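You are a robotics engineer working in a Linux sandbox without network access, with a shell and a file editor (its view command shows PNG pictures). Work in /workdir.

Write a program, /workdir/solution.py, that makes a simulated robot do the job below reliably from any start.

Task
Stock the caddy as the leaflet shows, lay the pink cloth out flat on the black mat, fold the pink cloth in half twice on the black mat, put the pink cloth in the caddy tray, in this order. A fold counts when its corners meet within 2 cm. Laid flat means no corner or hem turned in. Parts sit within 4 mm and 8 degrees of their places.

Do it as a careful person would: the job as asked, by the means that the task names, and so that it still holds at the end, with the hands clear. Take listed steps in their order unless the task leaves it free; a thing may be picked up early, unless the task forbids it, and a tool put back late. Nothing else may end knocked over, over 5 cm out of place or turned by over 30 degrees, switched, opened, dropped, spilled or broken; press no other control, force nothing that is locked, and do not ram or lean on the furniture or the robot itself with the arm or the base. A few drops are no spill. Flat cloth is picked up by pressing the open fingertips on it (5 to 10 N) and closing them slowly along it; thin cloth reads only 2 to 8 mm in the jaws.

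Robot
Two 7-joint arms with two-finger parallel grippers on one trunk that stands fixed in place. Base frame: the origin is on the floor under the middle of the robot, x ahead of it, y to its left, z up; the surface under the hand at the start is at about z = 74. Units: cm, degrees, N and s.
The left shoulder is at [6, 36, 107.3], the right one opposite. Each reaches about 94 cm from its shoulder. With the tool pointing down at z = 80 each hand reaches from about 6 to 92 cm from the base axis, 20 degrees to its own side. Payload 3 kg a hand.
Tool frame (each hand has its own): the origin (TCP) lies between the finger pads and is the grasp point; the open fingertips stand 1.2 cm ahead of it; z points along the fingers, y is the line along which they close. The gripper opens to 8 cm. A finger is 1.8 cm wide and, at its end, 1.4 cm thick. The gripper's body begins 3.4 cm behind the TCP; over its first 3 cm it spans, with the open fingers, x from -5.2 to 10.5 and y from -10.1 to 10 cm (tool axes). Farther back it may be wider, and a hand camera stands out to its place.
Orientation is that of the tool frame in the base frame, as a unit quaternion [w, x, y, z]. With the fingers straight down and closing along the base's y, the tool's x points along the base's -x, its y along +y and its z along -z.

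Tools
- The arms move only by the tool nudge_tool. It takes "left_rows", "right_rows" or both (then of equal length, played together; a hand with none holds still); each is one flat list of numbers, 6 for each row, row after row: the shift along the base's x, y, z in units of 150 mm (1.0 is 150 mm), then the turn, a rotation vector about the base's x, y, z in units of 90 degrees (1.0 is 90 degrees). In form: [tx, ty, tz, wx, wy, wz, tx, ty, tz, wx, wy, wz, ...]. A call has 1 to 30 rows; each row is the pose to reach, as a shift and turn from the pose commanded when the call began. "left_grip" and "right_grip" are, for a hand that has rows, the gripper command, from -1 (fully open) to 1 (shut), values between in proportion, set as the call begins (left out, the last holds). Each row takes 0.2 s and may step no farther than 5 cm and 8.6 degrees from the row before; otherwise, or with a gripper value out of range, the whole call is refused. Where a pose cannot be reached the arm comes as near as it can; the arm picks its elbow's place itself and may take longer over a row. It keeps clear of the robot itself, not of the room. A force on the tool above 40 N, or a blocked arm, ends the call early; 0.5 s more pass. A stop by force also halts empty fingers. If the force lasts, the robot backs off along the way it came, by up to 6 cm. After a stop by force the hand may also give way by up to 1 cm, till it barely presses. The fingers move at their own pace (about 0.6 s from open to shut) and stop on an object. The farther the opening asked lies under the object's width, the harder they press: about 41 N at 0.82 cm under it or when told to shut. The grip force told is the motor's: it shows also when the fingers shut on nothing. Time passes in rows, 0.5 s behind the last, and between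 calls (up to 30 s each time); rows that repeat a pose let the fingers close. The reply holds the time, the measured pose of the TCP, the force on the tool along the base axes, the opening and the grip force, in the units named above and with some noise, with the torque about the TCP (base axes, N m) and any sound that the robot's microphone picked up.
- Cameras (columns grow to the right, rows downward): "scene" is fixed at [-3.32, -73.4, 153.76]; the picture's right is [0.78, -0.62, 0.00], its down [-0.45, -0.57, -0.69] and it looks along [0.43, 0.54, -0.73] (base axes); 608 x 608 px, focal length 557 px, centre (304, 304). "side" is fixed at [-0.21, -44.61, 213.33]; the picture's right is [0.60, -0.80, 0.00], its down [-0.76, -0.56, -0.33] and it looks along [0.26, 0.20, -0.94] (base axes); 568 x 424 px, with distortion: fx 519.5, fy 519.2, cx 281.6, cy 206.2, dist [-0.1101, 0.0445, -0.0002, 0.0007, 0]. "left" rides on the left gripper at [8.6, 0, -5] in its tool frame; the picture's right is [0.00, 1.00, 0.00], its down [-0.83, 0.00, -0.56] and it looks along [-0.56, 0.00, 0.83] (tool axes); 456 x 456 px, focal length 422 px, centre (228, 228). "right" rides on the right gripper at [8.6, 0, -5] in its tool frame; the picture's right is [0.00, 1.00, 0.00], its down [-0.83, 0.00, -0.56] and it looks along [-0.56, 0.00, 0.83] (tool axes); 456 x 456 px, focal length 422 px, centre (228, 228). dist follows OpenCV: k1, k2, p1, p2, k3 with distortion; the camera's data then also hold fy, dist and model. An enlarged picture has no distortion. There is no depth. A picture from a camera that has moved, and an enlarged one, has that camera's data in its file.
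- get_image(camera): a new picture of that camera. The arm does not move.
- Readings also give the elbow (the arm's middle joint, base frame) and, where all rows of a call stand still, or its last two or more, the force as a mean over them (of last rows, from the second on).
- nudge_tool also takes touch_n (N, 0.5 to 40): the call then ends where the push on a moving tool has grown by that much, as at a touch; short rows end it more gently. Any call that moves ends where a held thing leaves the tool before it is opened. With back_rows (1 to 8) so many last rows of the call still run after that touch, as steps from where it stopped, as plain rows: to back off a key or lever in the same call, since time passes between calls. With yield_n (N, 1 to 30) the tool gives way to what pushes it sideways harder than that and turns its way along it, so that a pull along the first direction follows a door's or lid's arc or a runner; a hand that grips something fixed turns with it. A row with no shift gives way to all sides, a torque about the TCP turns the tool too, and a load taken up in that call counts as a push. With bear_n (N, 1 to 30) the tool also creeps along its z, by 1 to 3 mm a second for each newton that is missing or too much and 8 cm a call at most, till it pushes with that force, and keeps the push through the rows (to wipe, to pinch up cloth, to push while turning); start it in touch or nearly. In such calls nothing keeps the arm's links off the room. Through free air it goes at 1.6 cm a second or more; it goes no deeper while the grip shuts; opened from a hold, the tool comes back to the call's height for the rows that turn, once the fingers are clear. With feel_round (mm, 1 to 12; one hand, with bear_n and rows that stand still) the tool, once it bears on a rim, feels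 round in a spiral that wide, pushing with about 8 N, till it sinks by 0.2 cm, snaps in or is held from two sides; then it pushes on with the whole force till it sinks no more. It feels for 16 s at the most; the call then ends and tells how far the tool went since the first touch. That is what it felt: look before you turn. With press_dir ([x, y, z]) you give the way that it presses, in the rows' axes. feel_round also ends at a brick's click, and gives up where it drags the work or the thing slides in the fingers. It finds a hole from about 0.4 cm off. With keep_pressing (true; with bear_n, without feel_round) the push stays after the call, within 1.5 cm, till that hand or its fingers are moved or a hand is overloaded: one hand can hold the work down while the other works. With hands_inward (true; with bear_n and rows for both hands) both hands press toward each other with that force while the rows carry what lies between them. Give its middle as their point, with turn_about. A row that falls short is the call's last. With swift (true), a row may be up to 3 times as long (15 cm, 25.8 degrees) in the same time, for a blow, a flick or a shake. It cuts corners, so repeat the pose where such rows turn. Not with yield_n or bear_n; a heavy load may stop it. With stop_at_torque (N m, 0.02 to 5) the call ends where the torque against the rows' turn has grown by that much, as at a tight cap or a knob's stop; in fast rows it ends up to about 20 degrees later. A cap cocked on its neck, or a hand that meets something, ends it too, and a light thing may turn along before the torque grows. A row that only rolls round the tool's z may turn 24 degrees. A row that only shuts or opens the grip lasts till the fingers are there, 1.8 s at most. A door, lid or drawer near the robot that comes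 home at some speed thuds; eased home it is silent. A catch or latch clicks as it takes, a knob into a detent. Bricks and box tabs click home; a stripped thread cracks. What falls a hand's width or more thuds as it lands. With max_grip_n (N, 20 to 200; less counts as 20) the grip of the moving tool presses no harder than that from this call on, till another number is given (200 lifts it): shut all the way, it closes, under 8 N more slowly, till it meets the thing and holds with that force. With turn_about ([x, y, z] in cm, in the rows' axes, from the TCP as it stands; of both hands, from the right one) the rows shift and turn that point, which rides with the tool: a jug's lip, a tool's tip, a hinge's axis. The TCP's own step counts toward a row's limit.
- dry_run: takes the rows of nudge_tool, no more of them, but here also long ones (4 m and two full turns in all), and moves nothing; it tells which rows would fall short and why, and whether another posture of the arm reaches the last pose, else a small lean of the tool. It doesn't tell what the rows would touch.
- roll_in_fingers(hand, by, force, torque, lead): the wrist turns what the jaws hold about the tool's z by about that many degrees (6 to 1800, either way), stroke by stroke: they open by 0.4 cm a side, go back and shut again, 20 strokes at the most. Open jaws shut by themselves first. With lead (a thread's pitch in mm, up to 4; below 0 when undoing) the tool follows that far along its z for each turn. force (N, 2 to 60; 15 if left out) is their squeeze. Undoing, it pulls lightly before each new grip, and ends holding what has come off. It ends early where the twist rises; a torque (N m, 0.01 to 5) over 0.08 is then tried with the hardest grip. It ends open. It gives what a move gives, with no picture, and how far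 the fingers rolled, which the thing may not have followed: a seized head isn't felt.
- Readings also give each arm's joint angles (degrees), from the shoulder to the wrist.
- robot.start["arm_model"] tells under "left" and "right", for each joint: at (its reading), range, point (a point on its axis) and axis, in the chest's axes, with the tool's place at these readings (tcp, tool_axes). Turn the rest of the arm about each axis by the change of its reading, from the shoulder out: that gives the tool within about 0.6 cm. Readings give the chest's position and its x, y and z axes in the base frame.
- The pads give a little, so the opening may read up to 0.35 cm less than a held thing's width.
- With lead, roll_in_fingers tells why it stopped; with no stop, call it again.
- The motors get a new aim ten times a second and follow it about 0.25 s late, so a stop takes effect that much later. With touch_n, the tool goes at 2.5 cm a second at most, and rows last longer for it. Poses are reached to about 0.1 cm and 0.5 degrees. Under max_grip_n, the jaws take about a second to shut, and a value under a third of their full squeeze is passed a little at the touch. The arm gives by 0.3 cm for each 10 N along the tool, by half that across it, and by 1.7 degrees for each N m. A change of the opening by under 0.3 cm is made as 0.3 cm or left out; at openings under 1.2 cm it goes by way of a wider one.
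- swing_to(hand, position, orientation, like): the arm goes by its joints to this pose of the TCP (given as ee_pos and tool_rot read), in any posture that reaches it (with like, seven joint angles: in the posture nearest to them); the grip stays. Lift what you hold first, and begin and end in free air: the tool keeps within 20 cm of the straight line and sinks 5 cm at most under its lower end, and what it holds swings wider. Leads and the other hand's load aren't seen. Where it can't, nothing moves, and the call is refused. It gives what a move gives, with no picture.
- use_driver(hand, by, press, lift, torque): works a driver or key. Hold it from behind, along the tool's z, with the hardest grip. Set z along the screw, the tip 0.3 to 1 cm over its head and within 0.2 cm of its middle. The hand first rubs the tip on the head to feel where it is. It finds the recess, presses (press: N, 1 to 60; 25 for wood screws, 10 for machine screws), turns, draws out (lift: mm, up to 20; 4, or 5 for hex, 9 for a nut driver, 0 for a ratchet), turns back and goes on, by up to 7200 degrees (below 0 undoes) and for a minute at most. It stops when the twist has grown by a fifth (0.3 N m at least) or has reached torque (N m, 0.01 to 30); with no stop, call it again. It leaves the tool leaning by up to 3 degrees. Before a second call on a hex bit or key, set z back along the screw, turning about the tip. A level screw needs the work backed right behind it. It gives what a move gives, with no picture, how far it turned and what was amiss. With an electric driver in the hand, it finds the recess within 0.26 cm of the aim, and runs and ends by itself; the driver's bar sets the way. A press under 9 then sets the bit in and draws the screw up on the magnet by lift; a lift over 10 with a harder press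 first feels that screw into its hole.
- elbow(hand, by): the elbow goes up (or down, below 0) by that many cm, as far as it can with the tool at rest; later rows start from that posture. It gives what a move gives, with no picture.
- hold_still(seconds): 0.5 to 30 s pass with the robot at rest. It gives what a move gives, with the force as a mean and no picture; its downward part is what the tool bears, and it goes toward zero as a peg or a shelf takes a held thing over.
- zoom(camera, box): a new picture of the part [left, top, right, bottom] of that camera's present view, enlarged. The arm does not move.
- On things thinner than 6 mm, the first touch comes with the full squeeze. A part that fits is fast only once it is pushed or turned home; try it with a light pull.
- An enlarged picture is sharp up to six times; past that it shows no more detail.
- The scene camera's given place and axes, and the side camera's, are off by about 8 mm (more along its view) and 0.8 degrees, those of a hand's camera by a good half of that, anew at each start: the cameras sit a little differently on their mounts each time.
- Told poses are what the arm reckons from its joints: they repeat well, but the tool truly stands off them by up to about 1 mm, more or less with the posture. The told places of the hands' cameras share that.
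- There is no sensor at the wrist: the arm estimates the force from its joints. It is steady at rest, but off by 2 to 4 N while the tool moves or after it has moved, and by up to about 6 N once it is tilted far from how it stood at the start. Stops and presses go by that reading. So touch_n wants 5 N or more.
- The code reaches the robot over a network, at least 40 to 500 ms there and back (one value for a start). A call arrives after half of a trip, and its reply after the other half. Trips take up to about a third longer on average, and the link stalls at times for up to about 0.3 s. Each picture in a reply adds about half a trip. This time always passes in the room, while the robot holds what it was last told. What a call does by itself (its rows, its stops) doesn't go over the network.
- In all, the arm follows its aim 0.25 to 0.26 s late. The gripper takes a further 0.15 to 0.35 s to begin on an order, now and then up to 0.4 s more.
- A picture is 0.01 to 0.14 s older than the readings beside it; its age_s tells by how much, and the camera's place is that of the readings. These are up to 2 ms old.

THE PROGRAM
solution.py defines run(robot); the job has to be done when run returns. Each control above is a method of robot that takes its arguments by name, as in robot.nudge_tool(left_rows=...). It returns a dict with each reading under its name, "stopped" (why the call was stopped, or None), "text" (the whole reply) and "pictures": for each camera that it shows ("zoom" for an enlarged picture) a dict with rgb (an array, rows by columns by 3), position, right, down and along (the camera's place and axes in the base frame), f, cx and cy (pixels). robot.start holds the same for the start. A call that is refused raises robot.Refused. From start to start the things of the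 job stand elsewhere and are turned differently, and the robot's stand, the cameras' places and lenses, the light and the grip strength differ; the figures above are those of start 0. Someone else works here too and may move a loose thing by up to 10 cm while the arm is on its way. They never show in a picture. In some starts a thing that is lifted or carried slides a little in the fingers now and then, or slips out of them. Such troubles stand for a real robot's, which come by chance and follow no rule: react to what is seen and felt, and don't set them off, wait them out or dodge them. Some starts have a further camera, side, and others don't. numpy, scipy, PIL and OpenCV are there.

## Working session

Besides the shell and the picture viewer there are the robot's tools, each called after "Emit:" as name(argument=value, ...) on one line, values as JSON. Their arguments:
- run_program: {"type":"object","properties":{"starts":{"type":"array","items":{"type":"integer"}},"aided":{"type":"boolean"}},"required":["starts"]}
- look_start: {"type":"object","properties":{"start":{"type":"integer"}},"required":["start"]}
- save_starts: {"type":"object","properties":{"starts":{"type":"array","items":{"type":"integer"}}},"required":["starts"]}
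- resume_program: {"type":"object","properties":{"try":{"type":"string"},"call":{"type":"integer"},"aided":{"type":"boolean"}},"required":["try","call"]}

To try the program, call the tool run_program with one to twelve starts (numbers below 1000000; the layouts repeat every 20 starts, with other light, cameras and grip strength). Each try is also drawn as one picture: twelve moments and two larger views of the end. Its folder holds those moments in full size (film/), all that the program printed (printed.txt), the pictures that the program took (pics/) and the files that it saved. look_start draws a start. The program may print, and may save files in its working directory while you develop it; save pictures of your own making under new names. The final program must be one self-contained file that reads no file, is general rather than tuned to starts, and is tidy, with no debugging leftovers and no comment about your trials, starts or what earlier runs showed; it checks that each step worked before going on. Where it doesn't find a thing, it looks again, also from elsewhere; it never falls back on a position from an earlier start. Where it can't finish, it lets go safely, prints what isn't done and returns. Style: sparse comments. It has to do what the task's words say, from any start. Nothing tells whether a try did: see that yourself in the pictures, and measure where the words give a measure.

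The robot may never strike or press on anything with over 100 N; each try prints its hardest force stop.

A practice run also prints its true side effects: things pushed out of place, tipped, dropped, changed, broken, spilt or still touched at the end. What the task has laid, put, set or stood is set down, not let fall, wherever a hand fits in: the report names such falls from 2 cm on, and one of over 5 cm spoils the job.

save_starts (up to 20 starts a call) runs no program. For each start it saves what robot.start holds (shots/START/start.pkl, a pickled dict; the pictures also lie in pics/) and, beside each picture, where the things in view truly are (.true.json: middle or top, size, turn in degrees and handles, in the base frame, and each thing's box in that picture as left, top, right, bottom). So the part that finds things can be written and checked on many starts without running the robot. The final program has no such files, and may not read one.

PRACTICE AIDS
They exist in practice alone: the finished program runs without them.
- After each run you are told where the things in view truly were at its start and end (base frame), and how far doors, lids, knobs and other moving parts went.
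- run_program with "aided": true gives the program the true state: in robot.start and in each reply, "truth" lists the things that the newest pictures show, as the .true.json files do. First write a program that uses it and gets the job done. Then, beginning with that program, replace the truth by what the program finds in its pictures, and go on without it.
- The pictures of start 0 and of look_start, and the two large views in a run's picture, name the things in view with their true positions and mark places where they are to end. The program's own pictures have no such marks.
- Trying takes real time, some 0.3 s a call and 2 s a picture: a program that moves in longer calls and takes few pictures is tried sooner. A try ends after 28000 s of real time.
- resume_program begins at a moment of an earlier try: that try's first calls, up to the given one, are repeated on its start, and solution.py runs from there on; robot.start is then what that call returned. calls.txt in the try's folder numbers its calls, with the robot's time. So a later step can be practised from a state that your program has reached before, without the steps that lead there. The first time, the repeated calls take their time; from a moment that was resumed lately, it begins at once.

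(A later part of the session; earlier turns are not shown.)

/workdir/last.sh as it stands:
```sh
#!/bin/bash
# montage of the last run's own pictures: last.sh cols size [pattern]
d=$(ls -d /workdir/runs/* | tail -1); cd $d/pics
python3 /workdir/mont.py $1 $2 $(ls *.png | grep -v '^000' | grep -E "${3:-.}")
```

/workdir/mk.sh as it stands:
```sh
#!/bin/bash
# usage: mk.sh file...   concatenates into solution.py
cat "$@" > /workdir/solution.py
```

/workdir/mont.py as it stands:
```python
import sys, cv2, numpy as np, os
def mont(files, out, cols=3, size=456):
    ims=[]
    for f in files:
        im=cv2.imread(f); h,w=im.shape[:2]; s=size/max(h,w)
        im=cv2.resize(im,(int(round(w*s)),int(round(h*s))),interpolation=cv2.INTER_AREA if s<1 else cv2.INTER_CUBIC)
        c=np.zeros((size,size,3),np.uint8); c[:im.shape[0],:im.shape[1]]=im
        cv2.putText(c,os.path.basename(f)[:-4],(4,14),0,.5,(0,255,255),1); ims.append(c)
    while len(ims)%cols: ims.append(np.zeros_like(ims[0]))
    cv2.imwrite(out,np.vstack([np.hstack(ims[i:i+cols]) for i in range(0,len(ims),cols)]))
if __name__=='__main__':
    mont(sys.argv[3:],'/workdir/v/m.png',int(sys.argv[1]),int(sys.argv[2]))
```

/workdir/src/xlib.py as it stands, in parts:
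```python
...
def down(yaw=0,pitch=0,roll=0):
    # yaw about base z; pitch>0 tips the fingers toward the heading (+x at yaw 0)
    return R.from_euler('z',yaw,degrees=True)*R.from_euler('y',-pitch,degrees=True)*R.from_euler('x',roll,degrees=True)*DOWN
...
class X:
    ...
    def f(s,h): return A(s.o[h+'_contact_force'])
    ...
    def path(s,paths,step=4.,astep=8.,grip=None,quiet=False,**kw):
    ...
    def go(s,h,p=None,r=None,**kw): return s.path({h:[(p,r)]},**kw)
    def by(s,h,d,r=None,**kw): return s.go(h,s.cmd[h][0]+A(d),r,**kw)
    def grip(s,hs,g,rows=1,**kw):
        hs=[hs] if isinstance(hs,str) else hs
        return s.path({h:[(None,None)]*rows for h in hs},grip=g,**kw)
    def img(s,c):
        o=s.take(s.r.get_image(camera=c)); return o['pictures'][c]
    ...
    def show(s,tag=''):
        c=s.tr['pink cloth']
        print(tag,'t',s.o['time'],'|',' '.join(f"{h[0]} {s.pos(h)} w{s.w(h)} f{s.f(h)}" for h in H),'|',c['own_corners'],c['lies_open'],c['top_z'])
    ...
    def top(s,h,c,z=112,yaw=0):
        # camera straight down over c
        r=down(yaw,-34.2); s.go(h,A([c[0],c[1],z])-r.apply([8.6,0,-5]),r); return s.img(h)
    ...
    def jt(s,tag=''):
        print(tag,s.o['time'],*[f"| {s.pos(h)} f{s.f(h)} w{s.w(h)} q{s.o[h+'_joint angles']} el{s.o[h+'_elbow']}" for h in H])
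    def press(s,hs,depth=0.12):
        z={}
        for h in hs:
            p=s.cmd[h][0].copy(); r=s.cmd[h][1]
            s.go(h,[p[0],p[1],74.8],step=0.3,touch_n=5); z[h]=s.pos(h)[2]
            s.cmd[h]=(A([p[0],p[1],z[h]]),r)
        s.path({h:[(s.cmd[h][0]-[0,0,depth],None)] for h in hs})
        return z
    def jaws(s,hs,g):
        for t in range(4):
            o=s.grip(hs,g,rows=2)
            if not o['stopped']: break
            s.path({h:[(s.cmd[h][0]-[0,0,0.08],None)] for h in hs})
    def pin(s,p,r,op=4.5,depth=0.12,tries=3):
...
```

View /workdir/v/m.png

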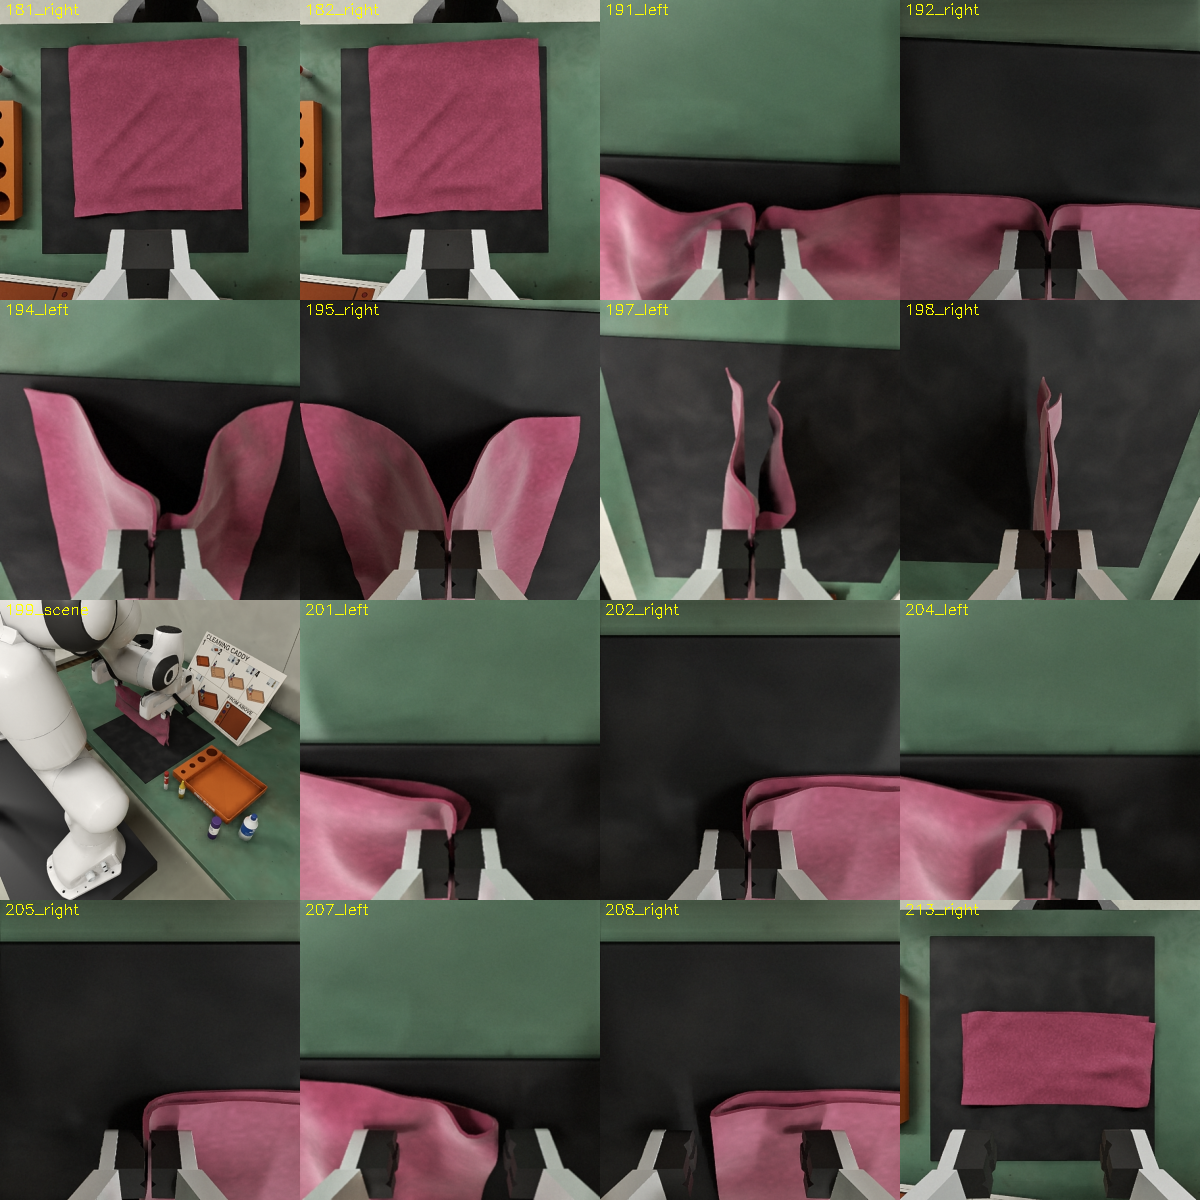

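```bash
cd /workdir
cat > src/e.py <<'EOF'
def run(robot):
    x=X(robot)
    x.img('right')
    def see(): x.img('right'); x.img('left'); x.show()
    x.go('left',[49,20,88],down(90,-0)) if 0 else None
    x.go('left',[50,30,90],down(-90,45))
    r=down(0)
    x.go('right',[49.5,-5.5,90],r)
    if not x.pin({'right':[49.5,-5.5]},{'right':r},6.5,depth=0.17): return
    see()
    x.by('right',[0,0,6],step=2); see()
    x.by('right',[0,0,11],step=2); see(); x.img('scene')
    x.path({'right':[([49.5,a,b],None) for a,b in [(3,93),(3,90),(-2,85),(-8,79.5),(-12,77.5),(-13.5,76.8)]]},step=1.5); see()
    x.grip('right',4,rows=2); see()
    x.by('right',[0,0,15]); x.top('right',[48,-7],z=112); x.show()
EOF
./mk.sh src/xlib.py src/e.py
```

```text
(no output)
```

Emit:
resume_program(try="033_start0", call=175, aided=true)

```text
start 0: the program ran to its end; ended at 336 s after 26 calls; force stops 0; side effects: none; picture: runs/034_start0/film.png
truly, at the start (base frame, cm): spray bottle middle [41.8, -59.6, 79.7], turned 163.0 degrees; glue stick middle [34.1, -53.5, 78.6], turned 84.0 degrees; oil dropper middle [36.2, -37.7, 78.4], turned -85.0 degrees; tube of nozzle needles middle [34.7, -31.7, 78.3], turned -90.0 degrees; pink cloth middle [56.8, 28.4, 76.0], its own corners [[45.3, 24.0, 74.1], [56.9, 26.7, 74.1], [64.9, 39.3, 74.1], [56.2, 21.8, 74.1]], 25% lying open; black mat top [48.2, -8.0, 74.3], turned -90.0 degrees; caddy tray top [49.7, -44.5, 74.7], turned -90.0 degrees; leaflet middle [81.2, -15.0, 87.3], turned -97.0 degrees; cleaning caddy middle [49.7, -41.8, 75.6], turned -90.0 degrees
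truly, at the end (base frame, cm): spray bottle middle [41.8, -59.6, 79.7], turned 163.0 degrees; glue stick middle [34.1, -53.5, 78.6], turned 84.0 degrees; oil dropper middle [36.2, -37.7, 78.4], turned -85.0 degrees; tube of nozzle needles middle [34.7, -31.7, 78.3], turned -90.0 degrees; pink cloth middle [51.1, -5.9, 75.9], its own corners [[52.8, -7.7, 74.6], [55.3, 1.9, 74.4], [44.1, -1.2, 74.6], [47.4, -2.5, 74.5]], 26% lying open; black mat top [48.2, -8.0, 74.3], turned -90.0 degrees; caddy tray top [49.7, -44.5, 74.7], turned -90.0 degrees; leaflet middle [81.2, -15.0, 87.3], turned -97.0 degrees; cleaning caddy middle [49.7, -41.8, 75.6], turned -90.0 degrees; filament spool middle [88.0, 49.0, 77.2], turned -90.0 degrees
   pin 0 {'right': np.float64(75.72)} [0.22]
 t 318.6 | l [50.02 29.98 90.01] w4.03 f[-0.9 -1.7  0.3] r [49.51 -5.51 76.35] w0.22 f[-0.5 -0.4 -1. ] | [[42.7, -20.8, 74.7], [43.2, 9.0, 74.4], [44.5, 7.0, 75.2], [43.0, -17.0, 74.8]] 0.45 78.1
 t 320.6 | l [50.03 29.97 90.  ] w4.03 f[-0.8 -1.2  0.2] r [49.49 -5.51 82.4 ] w0.22 f[ 2.7 -0.3 -1.7] | [[42.7, -20.8, 74.7], [43.2, 9.0, 74.4], [43.8, 3.3, 75.1], [42.6, -13.7, 74.6]] 0.39 84.0
 t 323.2 | l [50.03 29.97 90.01] w4.03 f[-0.2 -1.4 -0.1] r [49.48 -5.5  93.41] w0.22 f[ 1.2  0.6 -1. ] | [[51.7, -14.4, 74.5], [55.3, 1.9, 74.4], [44.7, -2.7, 79.9], [44.1, -7.3, 80.2]] 0.15 95.0
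 t 329.7 | l [50.02 29.97 90.01] w4.03 f[-0.2 -0.9 -0.6] r [ 49.47 -13.49  76.78] w0.22 f[ 1.4  0.5 -2.4] | [[52.8, -7.7, 74.6], [55.3, 1.9, 74.4], [44.1, -1.3, 74.7], [47.4, -2.6, 74.6]] 0.25 78.8
 t 331.9 | l [50.02 29.97 90.01] w4.03 f[-0.3 -0.8 -0.6] r [ 49.47 -13.47  76.79] w4.03 f[ 1.1  0.1 -2.4] | [[52.8, -7.7, 74.6], [55.3, 1.9, 74.4], [44.1, -1.2, 74.5], [47.4, -2.5, 74.5]] 0.25 78.7
 t 335.8 | l [50.01 29.95 90.02] w4.03 f[ 0.4 -2.  -0.7] r [ 52.24  -7.02 103.04] w4.03 f[-0.9 -1.7 -2.2] | [[52.8, -7.7, 74.6], [55.3, 1.9, 74.4], [44.1, -1.2, 74.6], [47.4, -2.5, 74.5]] 0.26 78.7
```

```bash
cd /workdir && ./last.sh 4 300 '_(left|right|scene)'; tail -1 runs/034*/calls.txt
```

```text
201 336.1 s get_image
```

View /workdir/v/m.png

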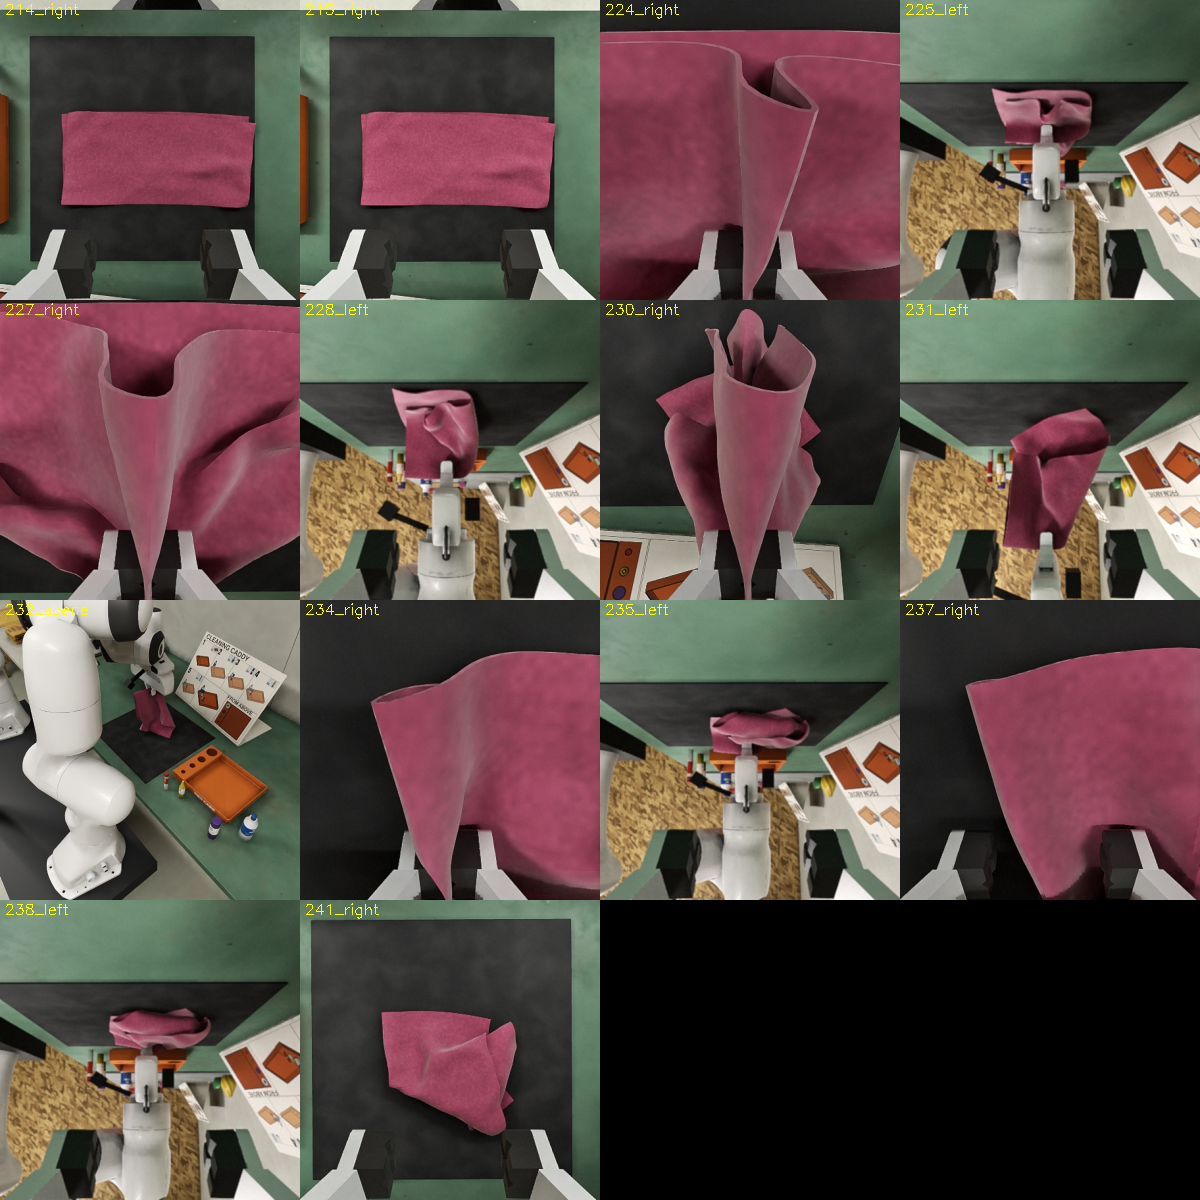

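```bash
cd /workdir && cat > src/e.py <<'EOF'
def run(robot):
    x=X(robot)
    x.img('right')
    def see(t): x.img('right'); x.show(t)
    h='right'
    x.go(h,[49.5,-5.5,90],down(0))
    for p,r,op,dep in (([49.5,-5.5],down(0),5,0.35),([49.5,-5.5],down(0,25),5,0.25),([55,-5.5],down(0),5,0.2)):
        x.go(h,[p[0],p[1],80],r,grip=op); x.go(h,[p[0],p[1],76.8])
        print(x.press([h],dep),x.f(h)); x.jaws([h],0); see('shut')
        x.jaws([h],op+0.5); see('open'); x.by(h,[0,0,4])
EOF
./mk.sh src/xlib.py src/e.py
```

```text
(no output)
```

Emit:
resume_program(try="033_start0", call=175, aided=true)

```text
start 0: the program ran to its end; ended at 361 s after 29 calls; force stops 0; side effects: none; picture: runs/035_start0/film.png
truly, at the start (base frame, cm): spray bottle middle [41.8, -59.6, 79.7], turned 163.0 degrees; glue stick middle [34.1, -53.5, 78.6], turned 84.0 degrees; oil dropper middle [36.2, -37.7, 78.4], turned -85.0 degrees; tube of nozzle needles middle [34.7, -31.7, 78.3], turned -90.0 degrees; pink cloth middle [56.8, 28.4, 76.0], its own corners [[45.3, 24.0, 74.1], [56.9, 26.7, 74.1], [64.9, 39.3, 74.1], [56.2, 21.8, 74.1]], 25% lying open; black mat top [48.2, -8.0, 74.3], turned -90.0 degrees; caddy tray top [49.7, -44.5, 74.7], turned -90.0 degrees; leaflet middle [81.2, -15.0, 87.3], turned -97.0 degrees; cleaning caddy middle [49.7, -41.8, 75.6], turned -90.0 degrees
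truly, at the end (base frame, cm): spray bottle middle [41.8, -59.6, 79.7], turned 163.0 degrees; glue stick middle [34.1, -53.5, 78.6], turned 84.0 degrees; oil dropper middle [36.2, -37.7, 78.4], turned -85.0 degrees; tube of nozzle needles middle [34.7, -31.7, 78.3], turned -90.0 degrees; pink cloth middle [50.1, -5.7, 74.7], its own corners [[43.2, -20.7, 74.7], [44.2, 8.8, 74.4], [44.6, 8.3, 75.2], [42.2, -17.2, 74.8]], 48% lying open; black mat top [48.2, -8.0, 74.3], turned -90.0 degrees; caddy tray top [49.7, -44.5, 74.7], turned -90.0 degrees; leaflet middle [81.2, -15.0, 87.3], turned -97.0 degrees; cleaning caddy middle [49.7, -41.8, 75.6], turned -90.0 degrees
{'right': np.float64(75.72)} [-4.9 -1.9 10. ]
shut t 316.8 | l [ 45.05  35.01 104.98] w4.03 f[ 1.6 -1.  -0.2] r [49.59 -5.41 75.67] w0.22 f[ 0.9 -0.2  6.8] | [[42.7, -20.8, 74.7], [43.2, 9.0, 74.4], [44.5, 8.2, 75.3], [42.7, -17.8, 74.9]] 0.48 77.5
open t 323.5 | l [ 45.06  35.01 104.98] w4.03 f[ 1.5 -0.9 -0.2] r [49.6  -5.4  75.72] w5.55 f[-0.4 -0.1  0.6] | [[42.7, -20.8, 74.7], [43.1, 9.0, 74.4], [44.1, 9.2, 75.0], [42.4, -18.8, 74.7]] 0.51 75.9
{'right': np.float64(75.97)} [ 1.6 -1.4  2.6]
shut t 336.5 | l [ 45.04  35.02 104.98] w4.03 f[-0.6 -0.9 -0.1] r [49.42 -5.45 75.95] w0.22 f[ 0.5 -0.6  3.3] | [[42.7, -20.8, 74.7], [43.2, 9.0, 74.4], [44.1, 7.9, 75.3], [42.1, -17.0, 74.8]] 0.48 77.8
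open t 339.8 | l [ 45.06  35.01 104.98] w4.03 f[-0.2 -1.  -0.5] r [49.38 -5.43 76.  ] w5.51 f[2.  0.6 0.7] | [[42.7, -20.8, 74.7], [43.1, 9.0, 74.4], [43.7, 8.7, 75.1], [41.9, -17.4, 74.8]] 0.5 77.2
{'right': np.float64(75.76)} [-1.3  0.   2.4]
shut t 352.4 | l [ 45.05  35.01 104.98] w4.03 f[-0.8 -2.6 -1.1] r [55.05 -5.39 75.76] w0.37 f[-0.6 -0.8  7.2] | [[43.2, -20.7, 74.7], [44.3, 8.8, 74.4], [45.0, 8.0, 75.2], [42.2, -17.2, 74.7]] 0.47 77.6
open t 359.1 | l [ 45.06  35.01 104.98] w4.03 f[-0.7 -2.6 -1. ] r [55.03 -5.4  75.74] w5.55 f[ 0.8 -0.8 -0.5] | [[43.2, -20.7, 74.7], [44.2, 8.8, 74.4], [44.6, 8.3, 75.2], [42.2, -17.2, 74.8]] 0.48 77.3
```

```bash
cd /workdir && ./last.sh 4 300 '_(left|right|scene)'
```

```text
(no output)
```

View /workdir/v/m.png

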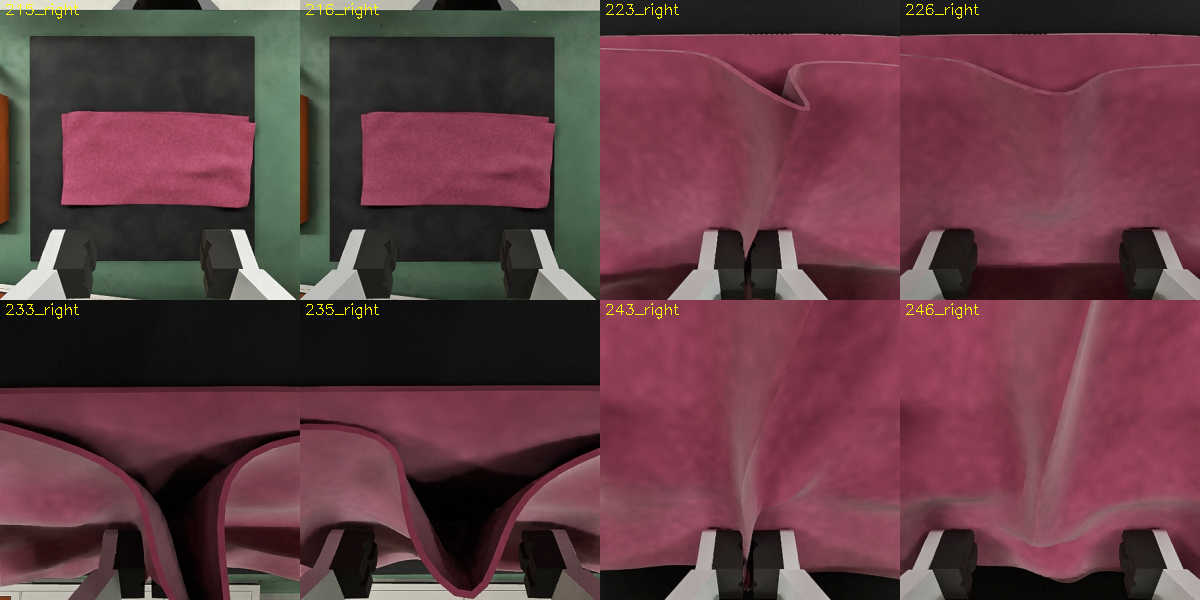

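```bash
cd /workdir && cat > src/e.py <<'EOF'
def run(robot):
    x=X(robot)
    x.img('right')
    def see(t=''): x.img('right'); x.img('left'); x.show(t)
    h='right'
    x.go('left',[46,22,90],down(-70,30))
    x.go(h,[55,-5.5,90],down(0))
    if not x.pin({h:[55.6,-5.6]},{h:down(0)},5.5,depth=0.2): return
    see()
    for dz in (3,3,4,5,5):
        x.by(h,[0,0,dz],step=1.5); see()
    x.img('scene')
EOF
./mk.sh src/xlib.py src/e.py
```

```text
(no output)
```

Emit:
resume_program(try="033_start0", call=175, aided=true)

```text
start 0: the program ran to its end; ended at 329 s after 26 calls; force stops 0; side effects: care cloth is still touched; picture: runs/036_start0/film.png
truly, at the start (base frame, cm): spray bottle middle [41.8, -59.6, 79.7], turned 163.0 degrees; glue stick middle [34.1, -53.5, 78.6], turned 84.0 degrees; oil dropper middle [36.2, -37.7, 78.4], turned -85.0 degrees; tube of nozzle needles middle [34.7, -31.7, 78.3], turned -90.0 degrees; pink cloth middle [56.8, 28.4, 76.0], its own corners [[45.3, 24.0, 74.1], [56.9, 26.7, 74.1], [64.9, 39.3, 74.1], [56.2, 21.8, 74.1]], 25% lying open; black mat top [48.2, -8.0, 74.3], turned -90.0 degrees; caddy tray top [49.7, -44.5, 74.7], turned -90.0 degrees; leaflet middle [81.2, -15.0, 87.3], turned -97.0 degrees; cleaning caddy middle [49.7, -41.8, 75.6], turned -90.0 degrees
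truly, at the end (base frame, cm): spray bottle middle [41.8, -59.6, 79.7], turned 163.0 degrees; glue stick middle [34.1, -53.5, 78.6], turned 84.0 degrees; oil dropper middle [36.2, -37.7, 78.4], turned -85.0 degrees; tube of nozzle needles middle [34.7, -31.7, 78.3], turned -90.0 degrees; pink cloth middle [54.8, -5.7, 86.1], its own corners [[53.0, -10.5, 76.2], [54.2, -3.7, 75.9], [53.0, -2.3, 78.2], [51.6, -10.2, 78.8]], 17% lying open; black mat top [48.2, -8.0, 74.3], turned -90.0 degrees; caddy tray top [49.7, -44.5, 74.7], turned -90.0 degrees; leaflet middle [81.2, -15.0, 87.3], turned -97.0 degrees; cleaning caddy middle [49.7, -41.8, 75.6], turned -90.0 degrees
   pin 0 {'right': np.float64(75.72)} [0.55]
 t 317.5 | l [45.96 22.   90.01] w4.03 f[-0.2 -2.5 -1.4] r [55.53 -5.6  76.36] w0.55 f[-0.3  0.2 -1.9] | [[43.5, -20.7, 74.6], [43.2, 9.0, 74.4], [45.1, 9.3, 75.1], [43.9, -19.1, 74.8]] 0.48 76.8
 t 319.3 | l [45.96 22.   90.01] w4.03 f[-0.2 -2.3 -1.5] r [55.54 -5.63 79.39] w0.55 f[ 1.  -0.4 -0.7] | [[43.8, -20.4, 74.7], [43.4, 8.9, 74.4], [45.3, 8.9, 75.2], [44.2, -18.8, 75.0]] 0.47 79.4
 t 321.1 | l [45.97 22.   90.  ] w4.03 f[-0.1 -2.7 -1.7] r [55.64 -5.59 82.37] w0.55 f[ 0.6  2.2 -2.7] | [[45.1, -19.6, 74.7], [44.6, 8.1, 74.4], [46.4, 8.0, 75.2], [45.4, -18.0, 74.9]] 0.42 82.3
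 t 323.1 | l [45.97 22.   90.  ] w4.03 f[ 0.4 -2.6 -2. ] r [55.64 -5.61 86.33] w0.55 f[ 1.3  0.4 -0.6] | [[47.7, -17.7, 74.7], [46.9, 6.0, 74.4], [48.7, 5.8, 74.9], [47.7, -15.7, 74.8]] 0.33 86.2
 t 325.3 | l [45.96 21.99 90.  ] w4.03 f[ 0.4 -2.9 -1.7] r [55.59 -5.63 91.32] w0.55 f[ 1.2  0.8 -1.8] | [[51.9, -14.1, 74.4], [51.4, 0.1, 74.4], [53.2, -0.2, 74.4], [51.0, -12.2, 75.2]] 0.19 91.1
 t 327.6 | l [45.97 21.99 90.  ] w4.03 f[ 0.5 -2.6 -1.5] r [55.61 -5.62 96.38] w0.55 f[ 0.3 -0.5 -0.9] | [[52.9, -10.4, 76.3], [54.1, -3.7, 76.0], [53.0, -2.2, 78.2], [51.6, -10.1, 78.8]] 0.16 96.2
```

```bash
cd /workdir && ./last.sh 4 330 '_(left|right|scene)'
```

```text
(no output)
```

View /workdir/v/m.png

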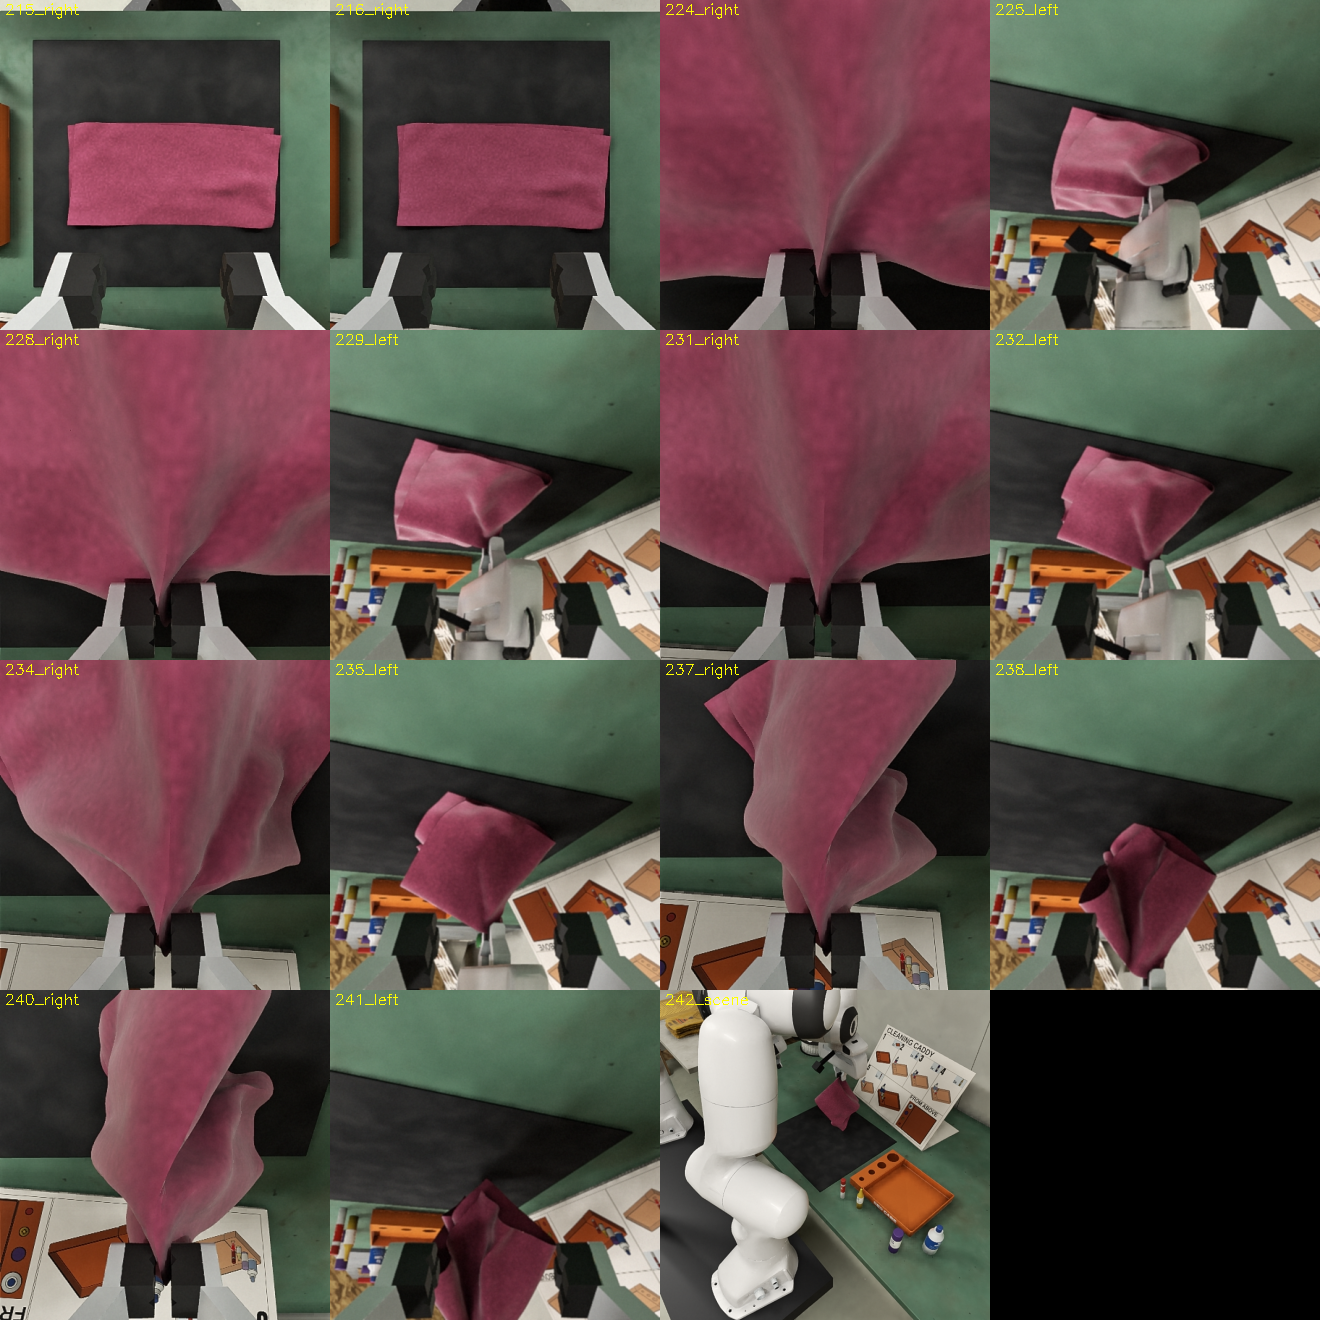

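```bash
cd /workdir && cat > src/e.py <<'EOF'
def run(robot):
    x=X(robot)
    x.img('right')
    def see(t=''): x.img('right'); x.img('left'); x.show(t)
    rl=down(-180,10); rr=down(0,15)
    x.go('right',[38,-20,95],rr)
    x.go('left',[58,12,95],down(-90)); x.go('left',[58,-5.6,90],rl); x.jt()
    x.go('right',[40,-5.6,82],rr); x.jt()
    x.go('right',[43.4,-5.6,77],rr,grip=5); see()
    if not x.pin({'left':[55.4,-5.6],'right':[43.4,-5.6]},{'left':rl,'right':rr},5,depth=0.17,tries=1): see(); return
    see(); x.jt()
    for dz in (7,10):
        x.path({h:[(x.cmd[h][0]+[0,0,dz],None)] for h in H},step=2); see()
    x.img('scene')
    xs={h:x.cmd[h][0][0] for h in H}
    def P(L,**k): x.path({h:[([xs[h],a,b],None) for a,b in L] for h in H},**k)
    P([(1,93),(1,90),(-4,85),(-10,79.5),(-14,77.5),(-15.5,76.9)],step=1.5); see()
    x.grip(H,4,rows=2); see()
    x.path({h:[(x.cmd[h][0]+[0,0,15],None)] for h in H}); x.go('left',[55,20,100],down(-90)); x.go('left',[45,35,105],down(0)); x.top('right',[48,-7],z=108); x.show()
EOF
./mk.sh src/xlib.py src/e.py
```

```text
(no output)
```

Emit:
resume_program(try="033_start0", call=175, aided=true)

```text
start 0: the program ran to its end; ended at 355 s after 34 calls; force stops 0; side effects: none; picture: runs/037_start0/film.png
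truly, at the start (base frame, cm): spray bottle middle [41.8, -59.6, 79.7], turned 163.0 degrees; glue stick middle [34.1, -53.5, 78.6], turned 84.0 degrees; oil dropper middle [36.2, -37.7, 78.4], turned -85.0 degrees; tube of nozzle needles middle [34.7, -31.7, 78.3], turned -90.0 degrees; pink cloth middle [56.8, 28.4, 76.0], its own corners [[45.3, 24.0, 74.1], [56.9, 26.7, 74.1], [64.9, 39.3, 74.1], [56.2, 21.8, 74.1]], 25% lying open; black mat top [48.2, -8.0, 74.3], turned -90.0 degrees; caddy tray top [49.7, -44.5, 74.7], turned -90.0 degrees; leaflet middle [81.2, -15.0, 87.3], turned -97.0 degrees; cleaning caddy middle [49.7, -41.8, 75.6], turned -90.0 degrees
truly, at the end (base frame, cm): spray bottle middle [41.8, -59.6, 79.7], turned 163.0 degrees; glue stick middle [34.1, -53.5, 78.6], turned 84.0 degrees; oil dropper middle [36.2, -37.7, 78.4], turned -85.0 degrees; tube of nozzle needles middle [34.7, -31.7, 78.3], turned -90.0 degrees; pink cloth middle [53.6, -8.4, 75.7], its own corners [[59.5, -5.3, 74.4], [53.9, 0.2, 76.0], [43.4, -2.2, 74.4], [43.5, -5.5, 74.4]], 32% lying open; black mat top [48.2, -8.0, 74.3], turned -90.0 degrees; caddy tray top [49.7, -44.5, 74.7], turned -90.0 degrees; leaflet middle [81.2, -15.0, 87.3], turned -97.0 degrees; cleaning caddy middle [49.7, -41.8, 75.6], turned -90.0 degrees
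 312.5 | [57.99 -5.62 90.01] f[ 1.3 -1.1 -0.9] w4.03 q[-0.8, 47.9, 48.9, 89.9, -30.0, 66.4, -125.7] el[33.19, 30.21, 124.41] | [ 38.03 -19.99  95.08] f[0.  0.3 0.5] w4.03 q[11.7, -28.2, 20.4, 170.5, 4.8, 23.1, 26.7] el[-2.52, -34.8, 138.79]
 314.6 | [57.98 -5.63 90.03] f[ 0.9 -1.7 -1.3] w4.03 q[-0.9, 47.9, 48.9, 90.0, -30.0, 66.3, -125.6] el[33.19, 30.2, 124.5] | [40.01 -5.66 81.98] f[0.7 0.5 0.9] w4.03 q[-9.8, 21.9, 45.5, 144.1, -75.2, 24.2, 102.9] el[23.9, -33.12, 134.5]
 t 316.2 | l [58.01 -5.6  90.  ] w4.03 f[ 0.9 -0.4  0.3] r [43.39 -5.6  77.01] w5.03 f[ 2.3 -0.5 -0.8] | [[42.7, -20.8, 74.6], [43.1, 9.0, 74.4], [44.2, 9.9, 74.9], [42.5, -19.7, 74.6]] 0.51 76.2
   pin 0 {'left': np.float64(75.86), 'right': np.float64(75.99)} [0.26, 0.26]
 t 329.9 | l [55.29 -5.6  76.52] w0.26 f[-2.3 -1.4 -1.9] r [43.46 -5.56 76.65] w0.26 f[ 3.9  0.3 -2.8] | [[43.1, -20.8, 74.7], [43.2, 9.0, 74.4], [43.0, 7.6, 75.0], [42.0, -17.0, 74.9]] 0.48 76.9
 329.9 | [55.29 -5.6  76.52] f[-2.3 -1.4 -1.9] w0.26 q[2.7, 57.5, 42.2, 94.2, -37.5, 53.0, -121.2] el[35.6, 29.1, 119.1] | [43.46 -5.56 76.65] f[ 3.9  0.3 -2.8] w0.26 q[-4.5, 33.9, 37.0, 135.4, -87.2, 26.0, 108.5] el[29.4, -32.91, 129.89]
 t 332.1 | l [55.32 -5.7  83.55] w0.26 f[-2.7 -1.8 -1.3] r [43.45 -5.63 83.62] w0.26 f[ 3.7 -1.1 -2.1] | [[44.2, -18.3, 74.8], [44.3, 7.0, 74.4], [42.8, 4.1, 74.7], [42.9, -13.6, 74.4]] 0.39 83.8
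 t 334.5 | l [55.39 -5.65 93.5 ] w0.26 f[-2.1 -0.1  0. ] r [43.54 -5.65 93.64] w0.26 f[ 5.2 -1.9 -1.3] | [[55.8, -9.6, 74.4], [52.7, -0.9, 74.4], [43.2, -3.2, 79.3], [43.0, -5.3, 80.8]] 0.14 93.8
 t 340.8 | l [ 55.31 -15.51  76.87] w0.22 f[-3.6  0.9 -0.3] r [ 43.47 -15.49  76.79] w0.26 f[ 3.7  0.3 -1.2] | [[59.5, -5.4, 74.4], [53.9, 0.1, 76.2], [43.4, -2.3, 74.4], [43.5, -5.5, 74.4]] 0.29 81.7
 t 343.0 | l [ 55.36 -15.51  76.91] w4.03 f[-0.8  0.3 -0.5] r [ 43.41 -15.51  76.84] w3.96 f[-0.1  0.4  0. ] | [[59.5, -5.3, 74.4], [53.9, 0.3, 76.0], [43.4, -2.2, 74.4], [43.5, -5.5, 74.4]] 0.31 81.9
 t 354.2 | l [ 45.01  35.   104.96] w4.03 f[-0.2 -1.1 -1.8] r [52.33 -6.98 98.99] w3.96 f[-0.8  0.6 -2.3] | [[59.5, -5.3, 74.4], [53.9, 0.2, 76.0], [43.4, -2.2, 74.4], [43.5, -5.5, 74.4]] 0.32 81.8
```

```bash
cd /workdir && ./last.sh 4 330 '_(left|right|scene)'
```

```text
(no output)
```

View /workdir/v/m.png

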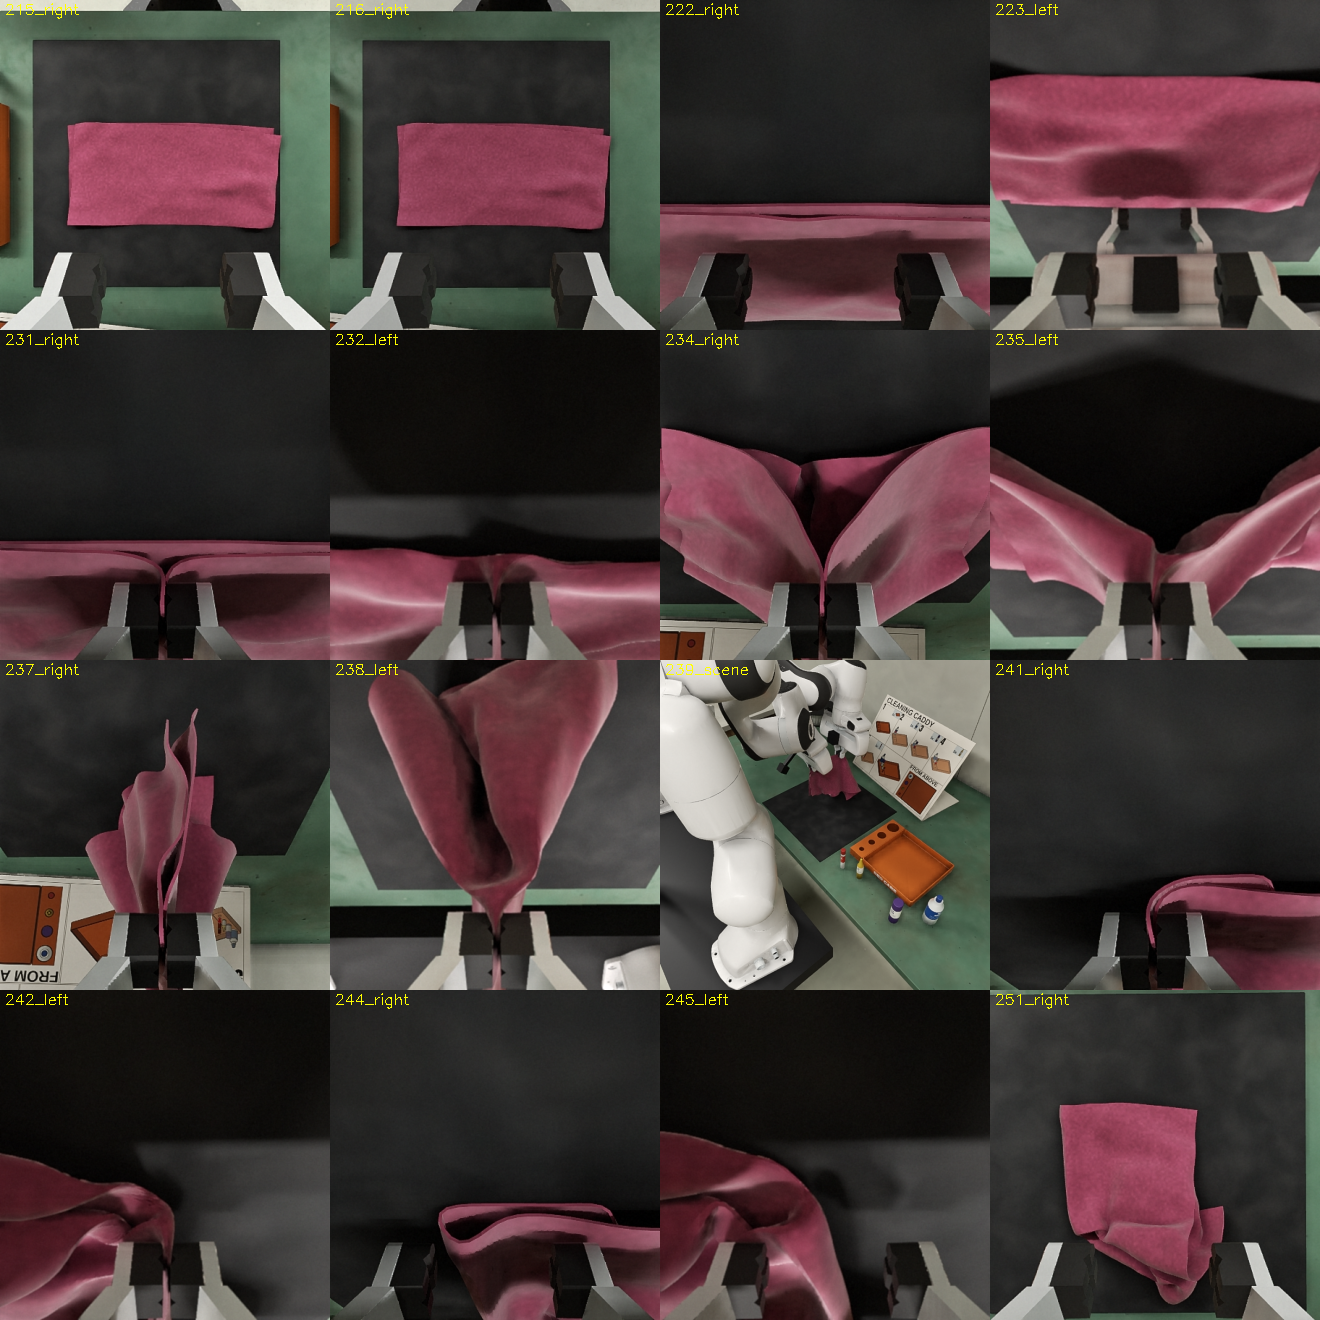

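```bash
cd /workdir && cat > src/e.py <<'EOF'
def run(robot):
    x=X(robot)
    x.img('right')
    def see(t=''): x.img('right'); x.img('left'); x.show(t)
    rl=down(-180,0); rr=down(0,15)
    x.go('right',[38,-20,95],rr)
    x.go('left',[58,12,95],down(-90)); x.go('left',[58,-5.6,90],rl)
    x.go('right',[40,-5.6,82],rr)
    x.go('right',[42.8,-5.6,77],rr,grip=5)
    x.pin({'left':[55.9,-5.6]},{'left':rl},5,depth=0.17,tries=1); see()
    x.press(['right'],0.17); see()
    x.jaws(['right'],0); see()
EOF
./mk.sh src/xlib.py src/e.py
```

```text
(no output)
```

Emit:
resume_program(try="033_start0", call=175, aided=true)

```text
start 0: the program ran to its end; ended at 337 s after 20 calls; force stops 0; side effects: care cloth is still touched; picture: runs/038_start0/film.png
truly, at the start (base frame, cm): spray bottle middle [41.8, -59.6, 79.7], turned 163.0 degrees; glue stick middle [34.1, -53.5, 78.6], turned 84.0 degrees; oil dropper middle [36.2, -37.7, 78.4], turned -85.0 degrees; tube of nozzle needles middle [34.7, -31.7, 78.3], turned -90.0 degrees; pink cloth middle [56.8, 28.4, 76.0], its own corners [[45.3, 24.0, 74.1], [56.9, 26.7, 74.1], [64.9, 39.3, 74.1], [56.2, 21.8, 74.1]], 25% lying open; black mat top [48.2, -8.0, 74.3], turned -90.0 degrees; caddy tray top [49.7, -44.5, 74.7], turned -90.0 degrees; leaflet middle [81.2, -15.0, 87.3], turned -97.0 degrees; cleaning caddy middle [49.7, -41.8, 75.6], turned -90.0 degrees
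truly, at the end (base frame, cm): spray bottle middle [41.8, -59.6, 79.7], turned 163.0 degrees; glue stick middle [34.1, -53.5, 78.6], turned 84.0 degrees; oil dropper middle [36.2, -37.7, 78.4], turned -85.0 degrees; tube of nozzle needles middle [34.7, -31.7, 78.3], turned -90.0 degrees; pink cloth middle [49.6, -5.3, 74.7], its own corners [[42.4, -18.9, 74.8], [42.3, 7.8, 74.4], [43.4, 7.7, 75.1], [42.5, -17.1, 74.9]], 46% lying open; black mat top [48.2, -8.0, 74.3], turned -90.0 degrees; caddy tray top [49.7, -44.5, 74.7], turned -90.0 degrees; leaflet middle [81.2, -15.0, 87.3], turned -97.0 degrees; cleaning caddy middle [49.7, -41.8, 75.6], turned -90.0 degrees
   pin 0 {'left': np.float64(75.7)} [0.26]
 t 325.9 | l [55.88 -5.57 76.54] w0.26 f[ 2.  -0.5  1.6] r [42.83 -5.53 76.97] w5.03 f[ 0.2 -0.1 -0.7] | [[43.6, -20.6, 74.7], [43.1, 9.0, 74.4], [45.0, 9.3, 75.1], [43.8, -19.0, 74.9]] 0.48 76.9
 t 329.5 | l [55.9  -5.56 76.58] w0.22 f[ 1.8 -0.8  0.5] r [42.83 -5.5  75.83] w5.03 f[ 1.2 -0.3  1.4] | [[43.6, -20.6, 74.7], [43.2, 9.0, 74.4], [45.0, 9.2, 75.1], [43.8, -19.0, 74.9]] 0.48 76.9
 t 336.2 | l [55.9  -5.55 76.58] w0.22 f[ 1.6 -0.9  0.5] r [42.86 -5.44 75.82] w0.44 f[0.8 2.6 3.5] | [[42.4, -18.9, 74.8], [42.3, 7.8, 74.4], [43.4, 7.7, 75.1], [42.5, -17.1, 74.9]] 0.46 77.0
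```

```bash
cd /workdir && ./last.sh 4 380 '_(left|right|scene)'; tail -8 runs/038*/calls.txt
```

```text
188 326.5 s get_image
189 328.6 s nudge_tool
190 329.5 s nudge_tool
191 329.8 s get_image
192 330.1 s get_image
193 336.2 s nudge_tool
194 336.4 s get_image
195 336.8 s get_image
```

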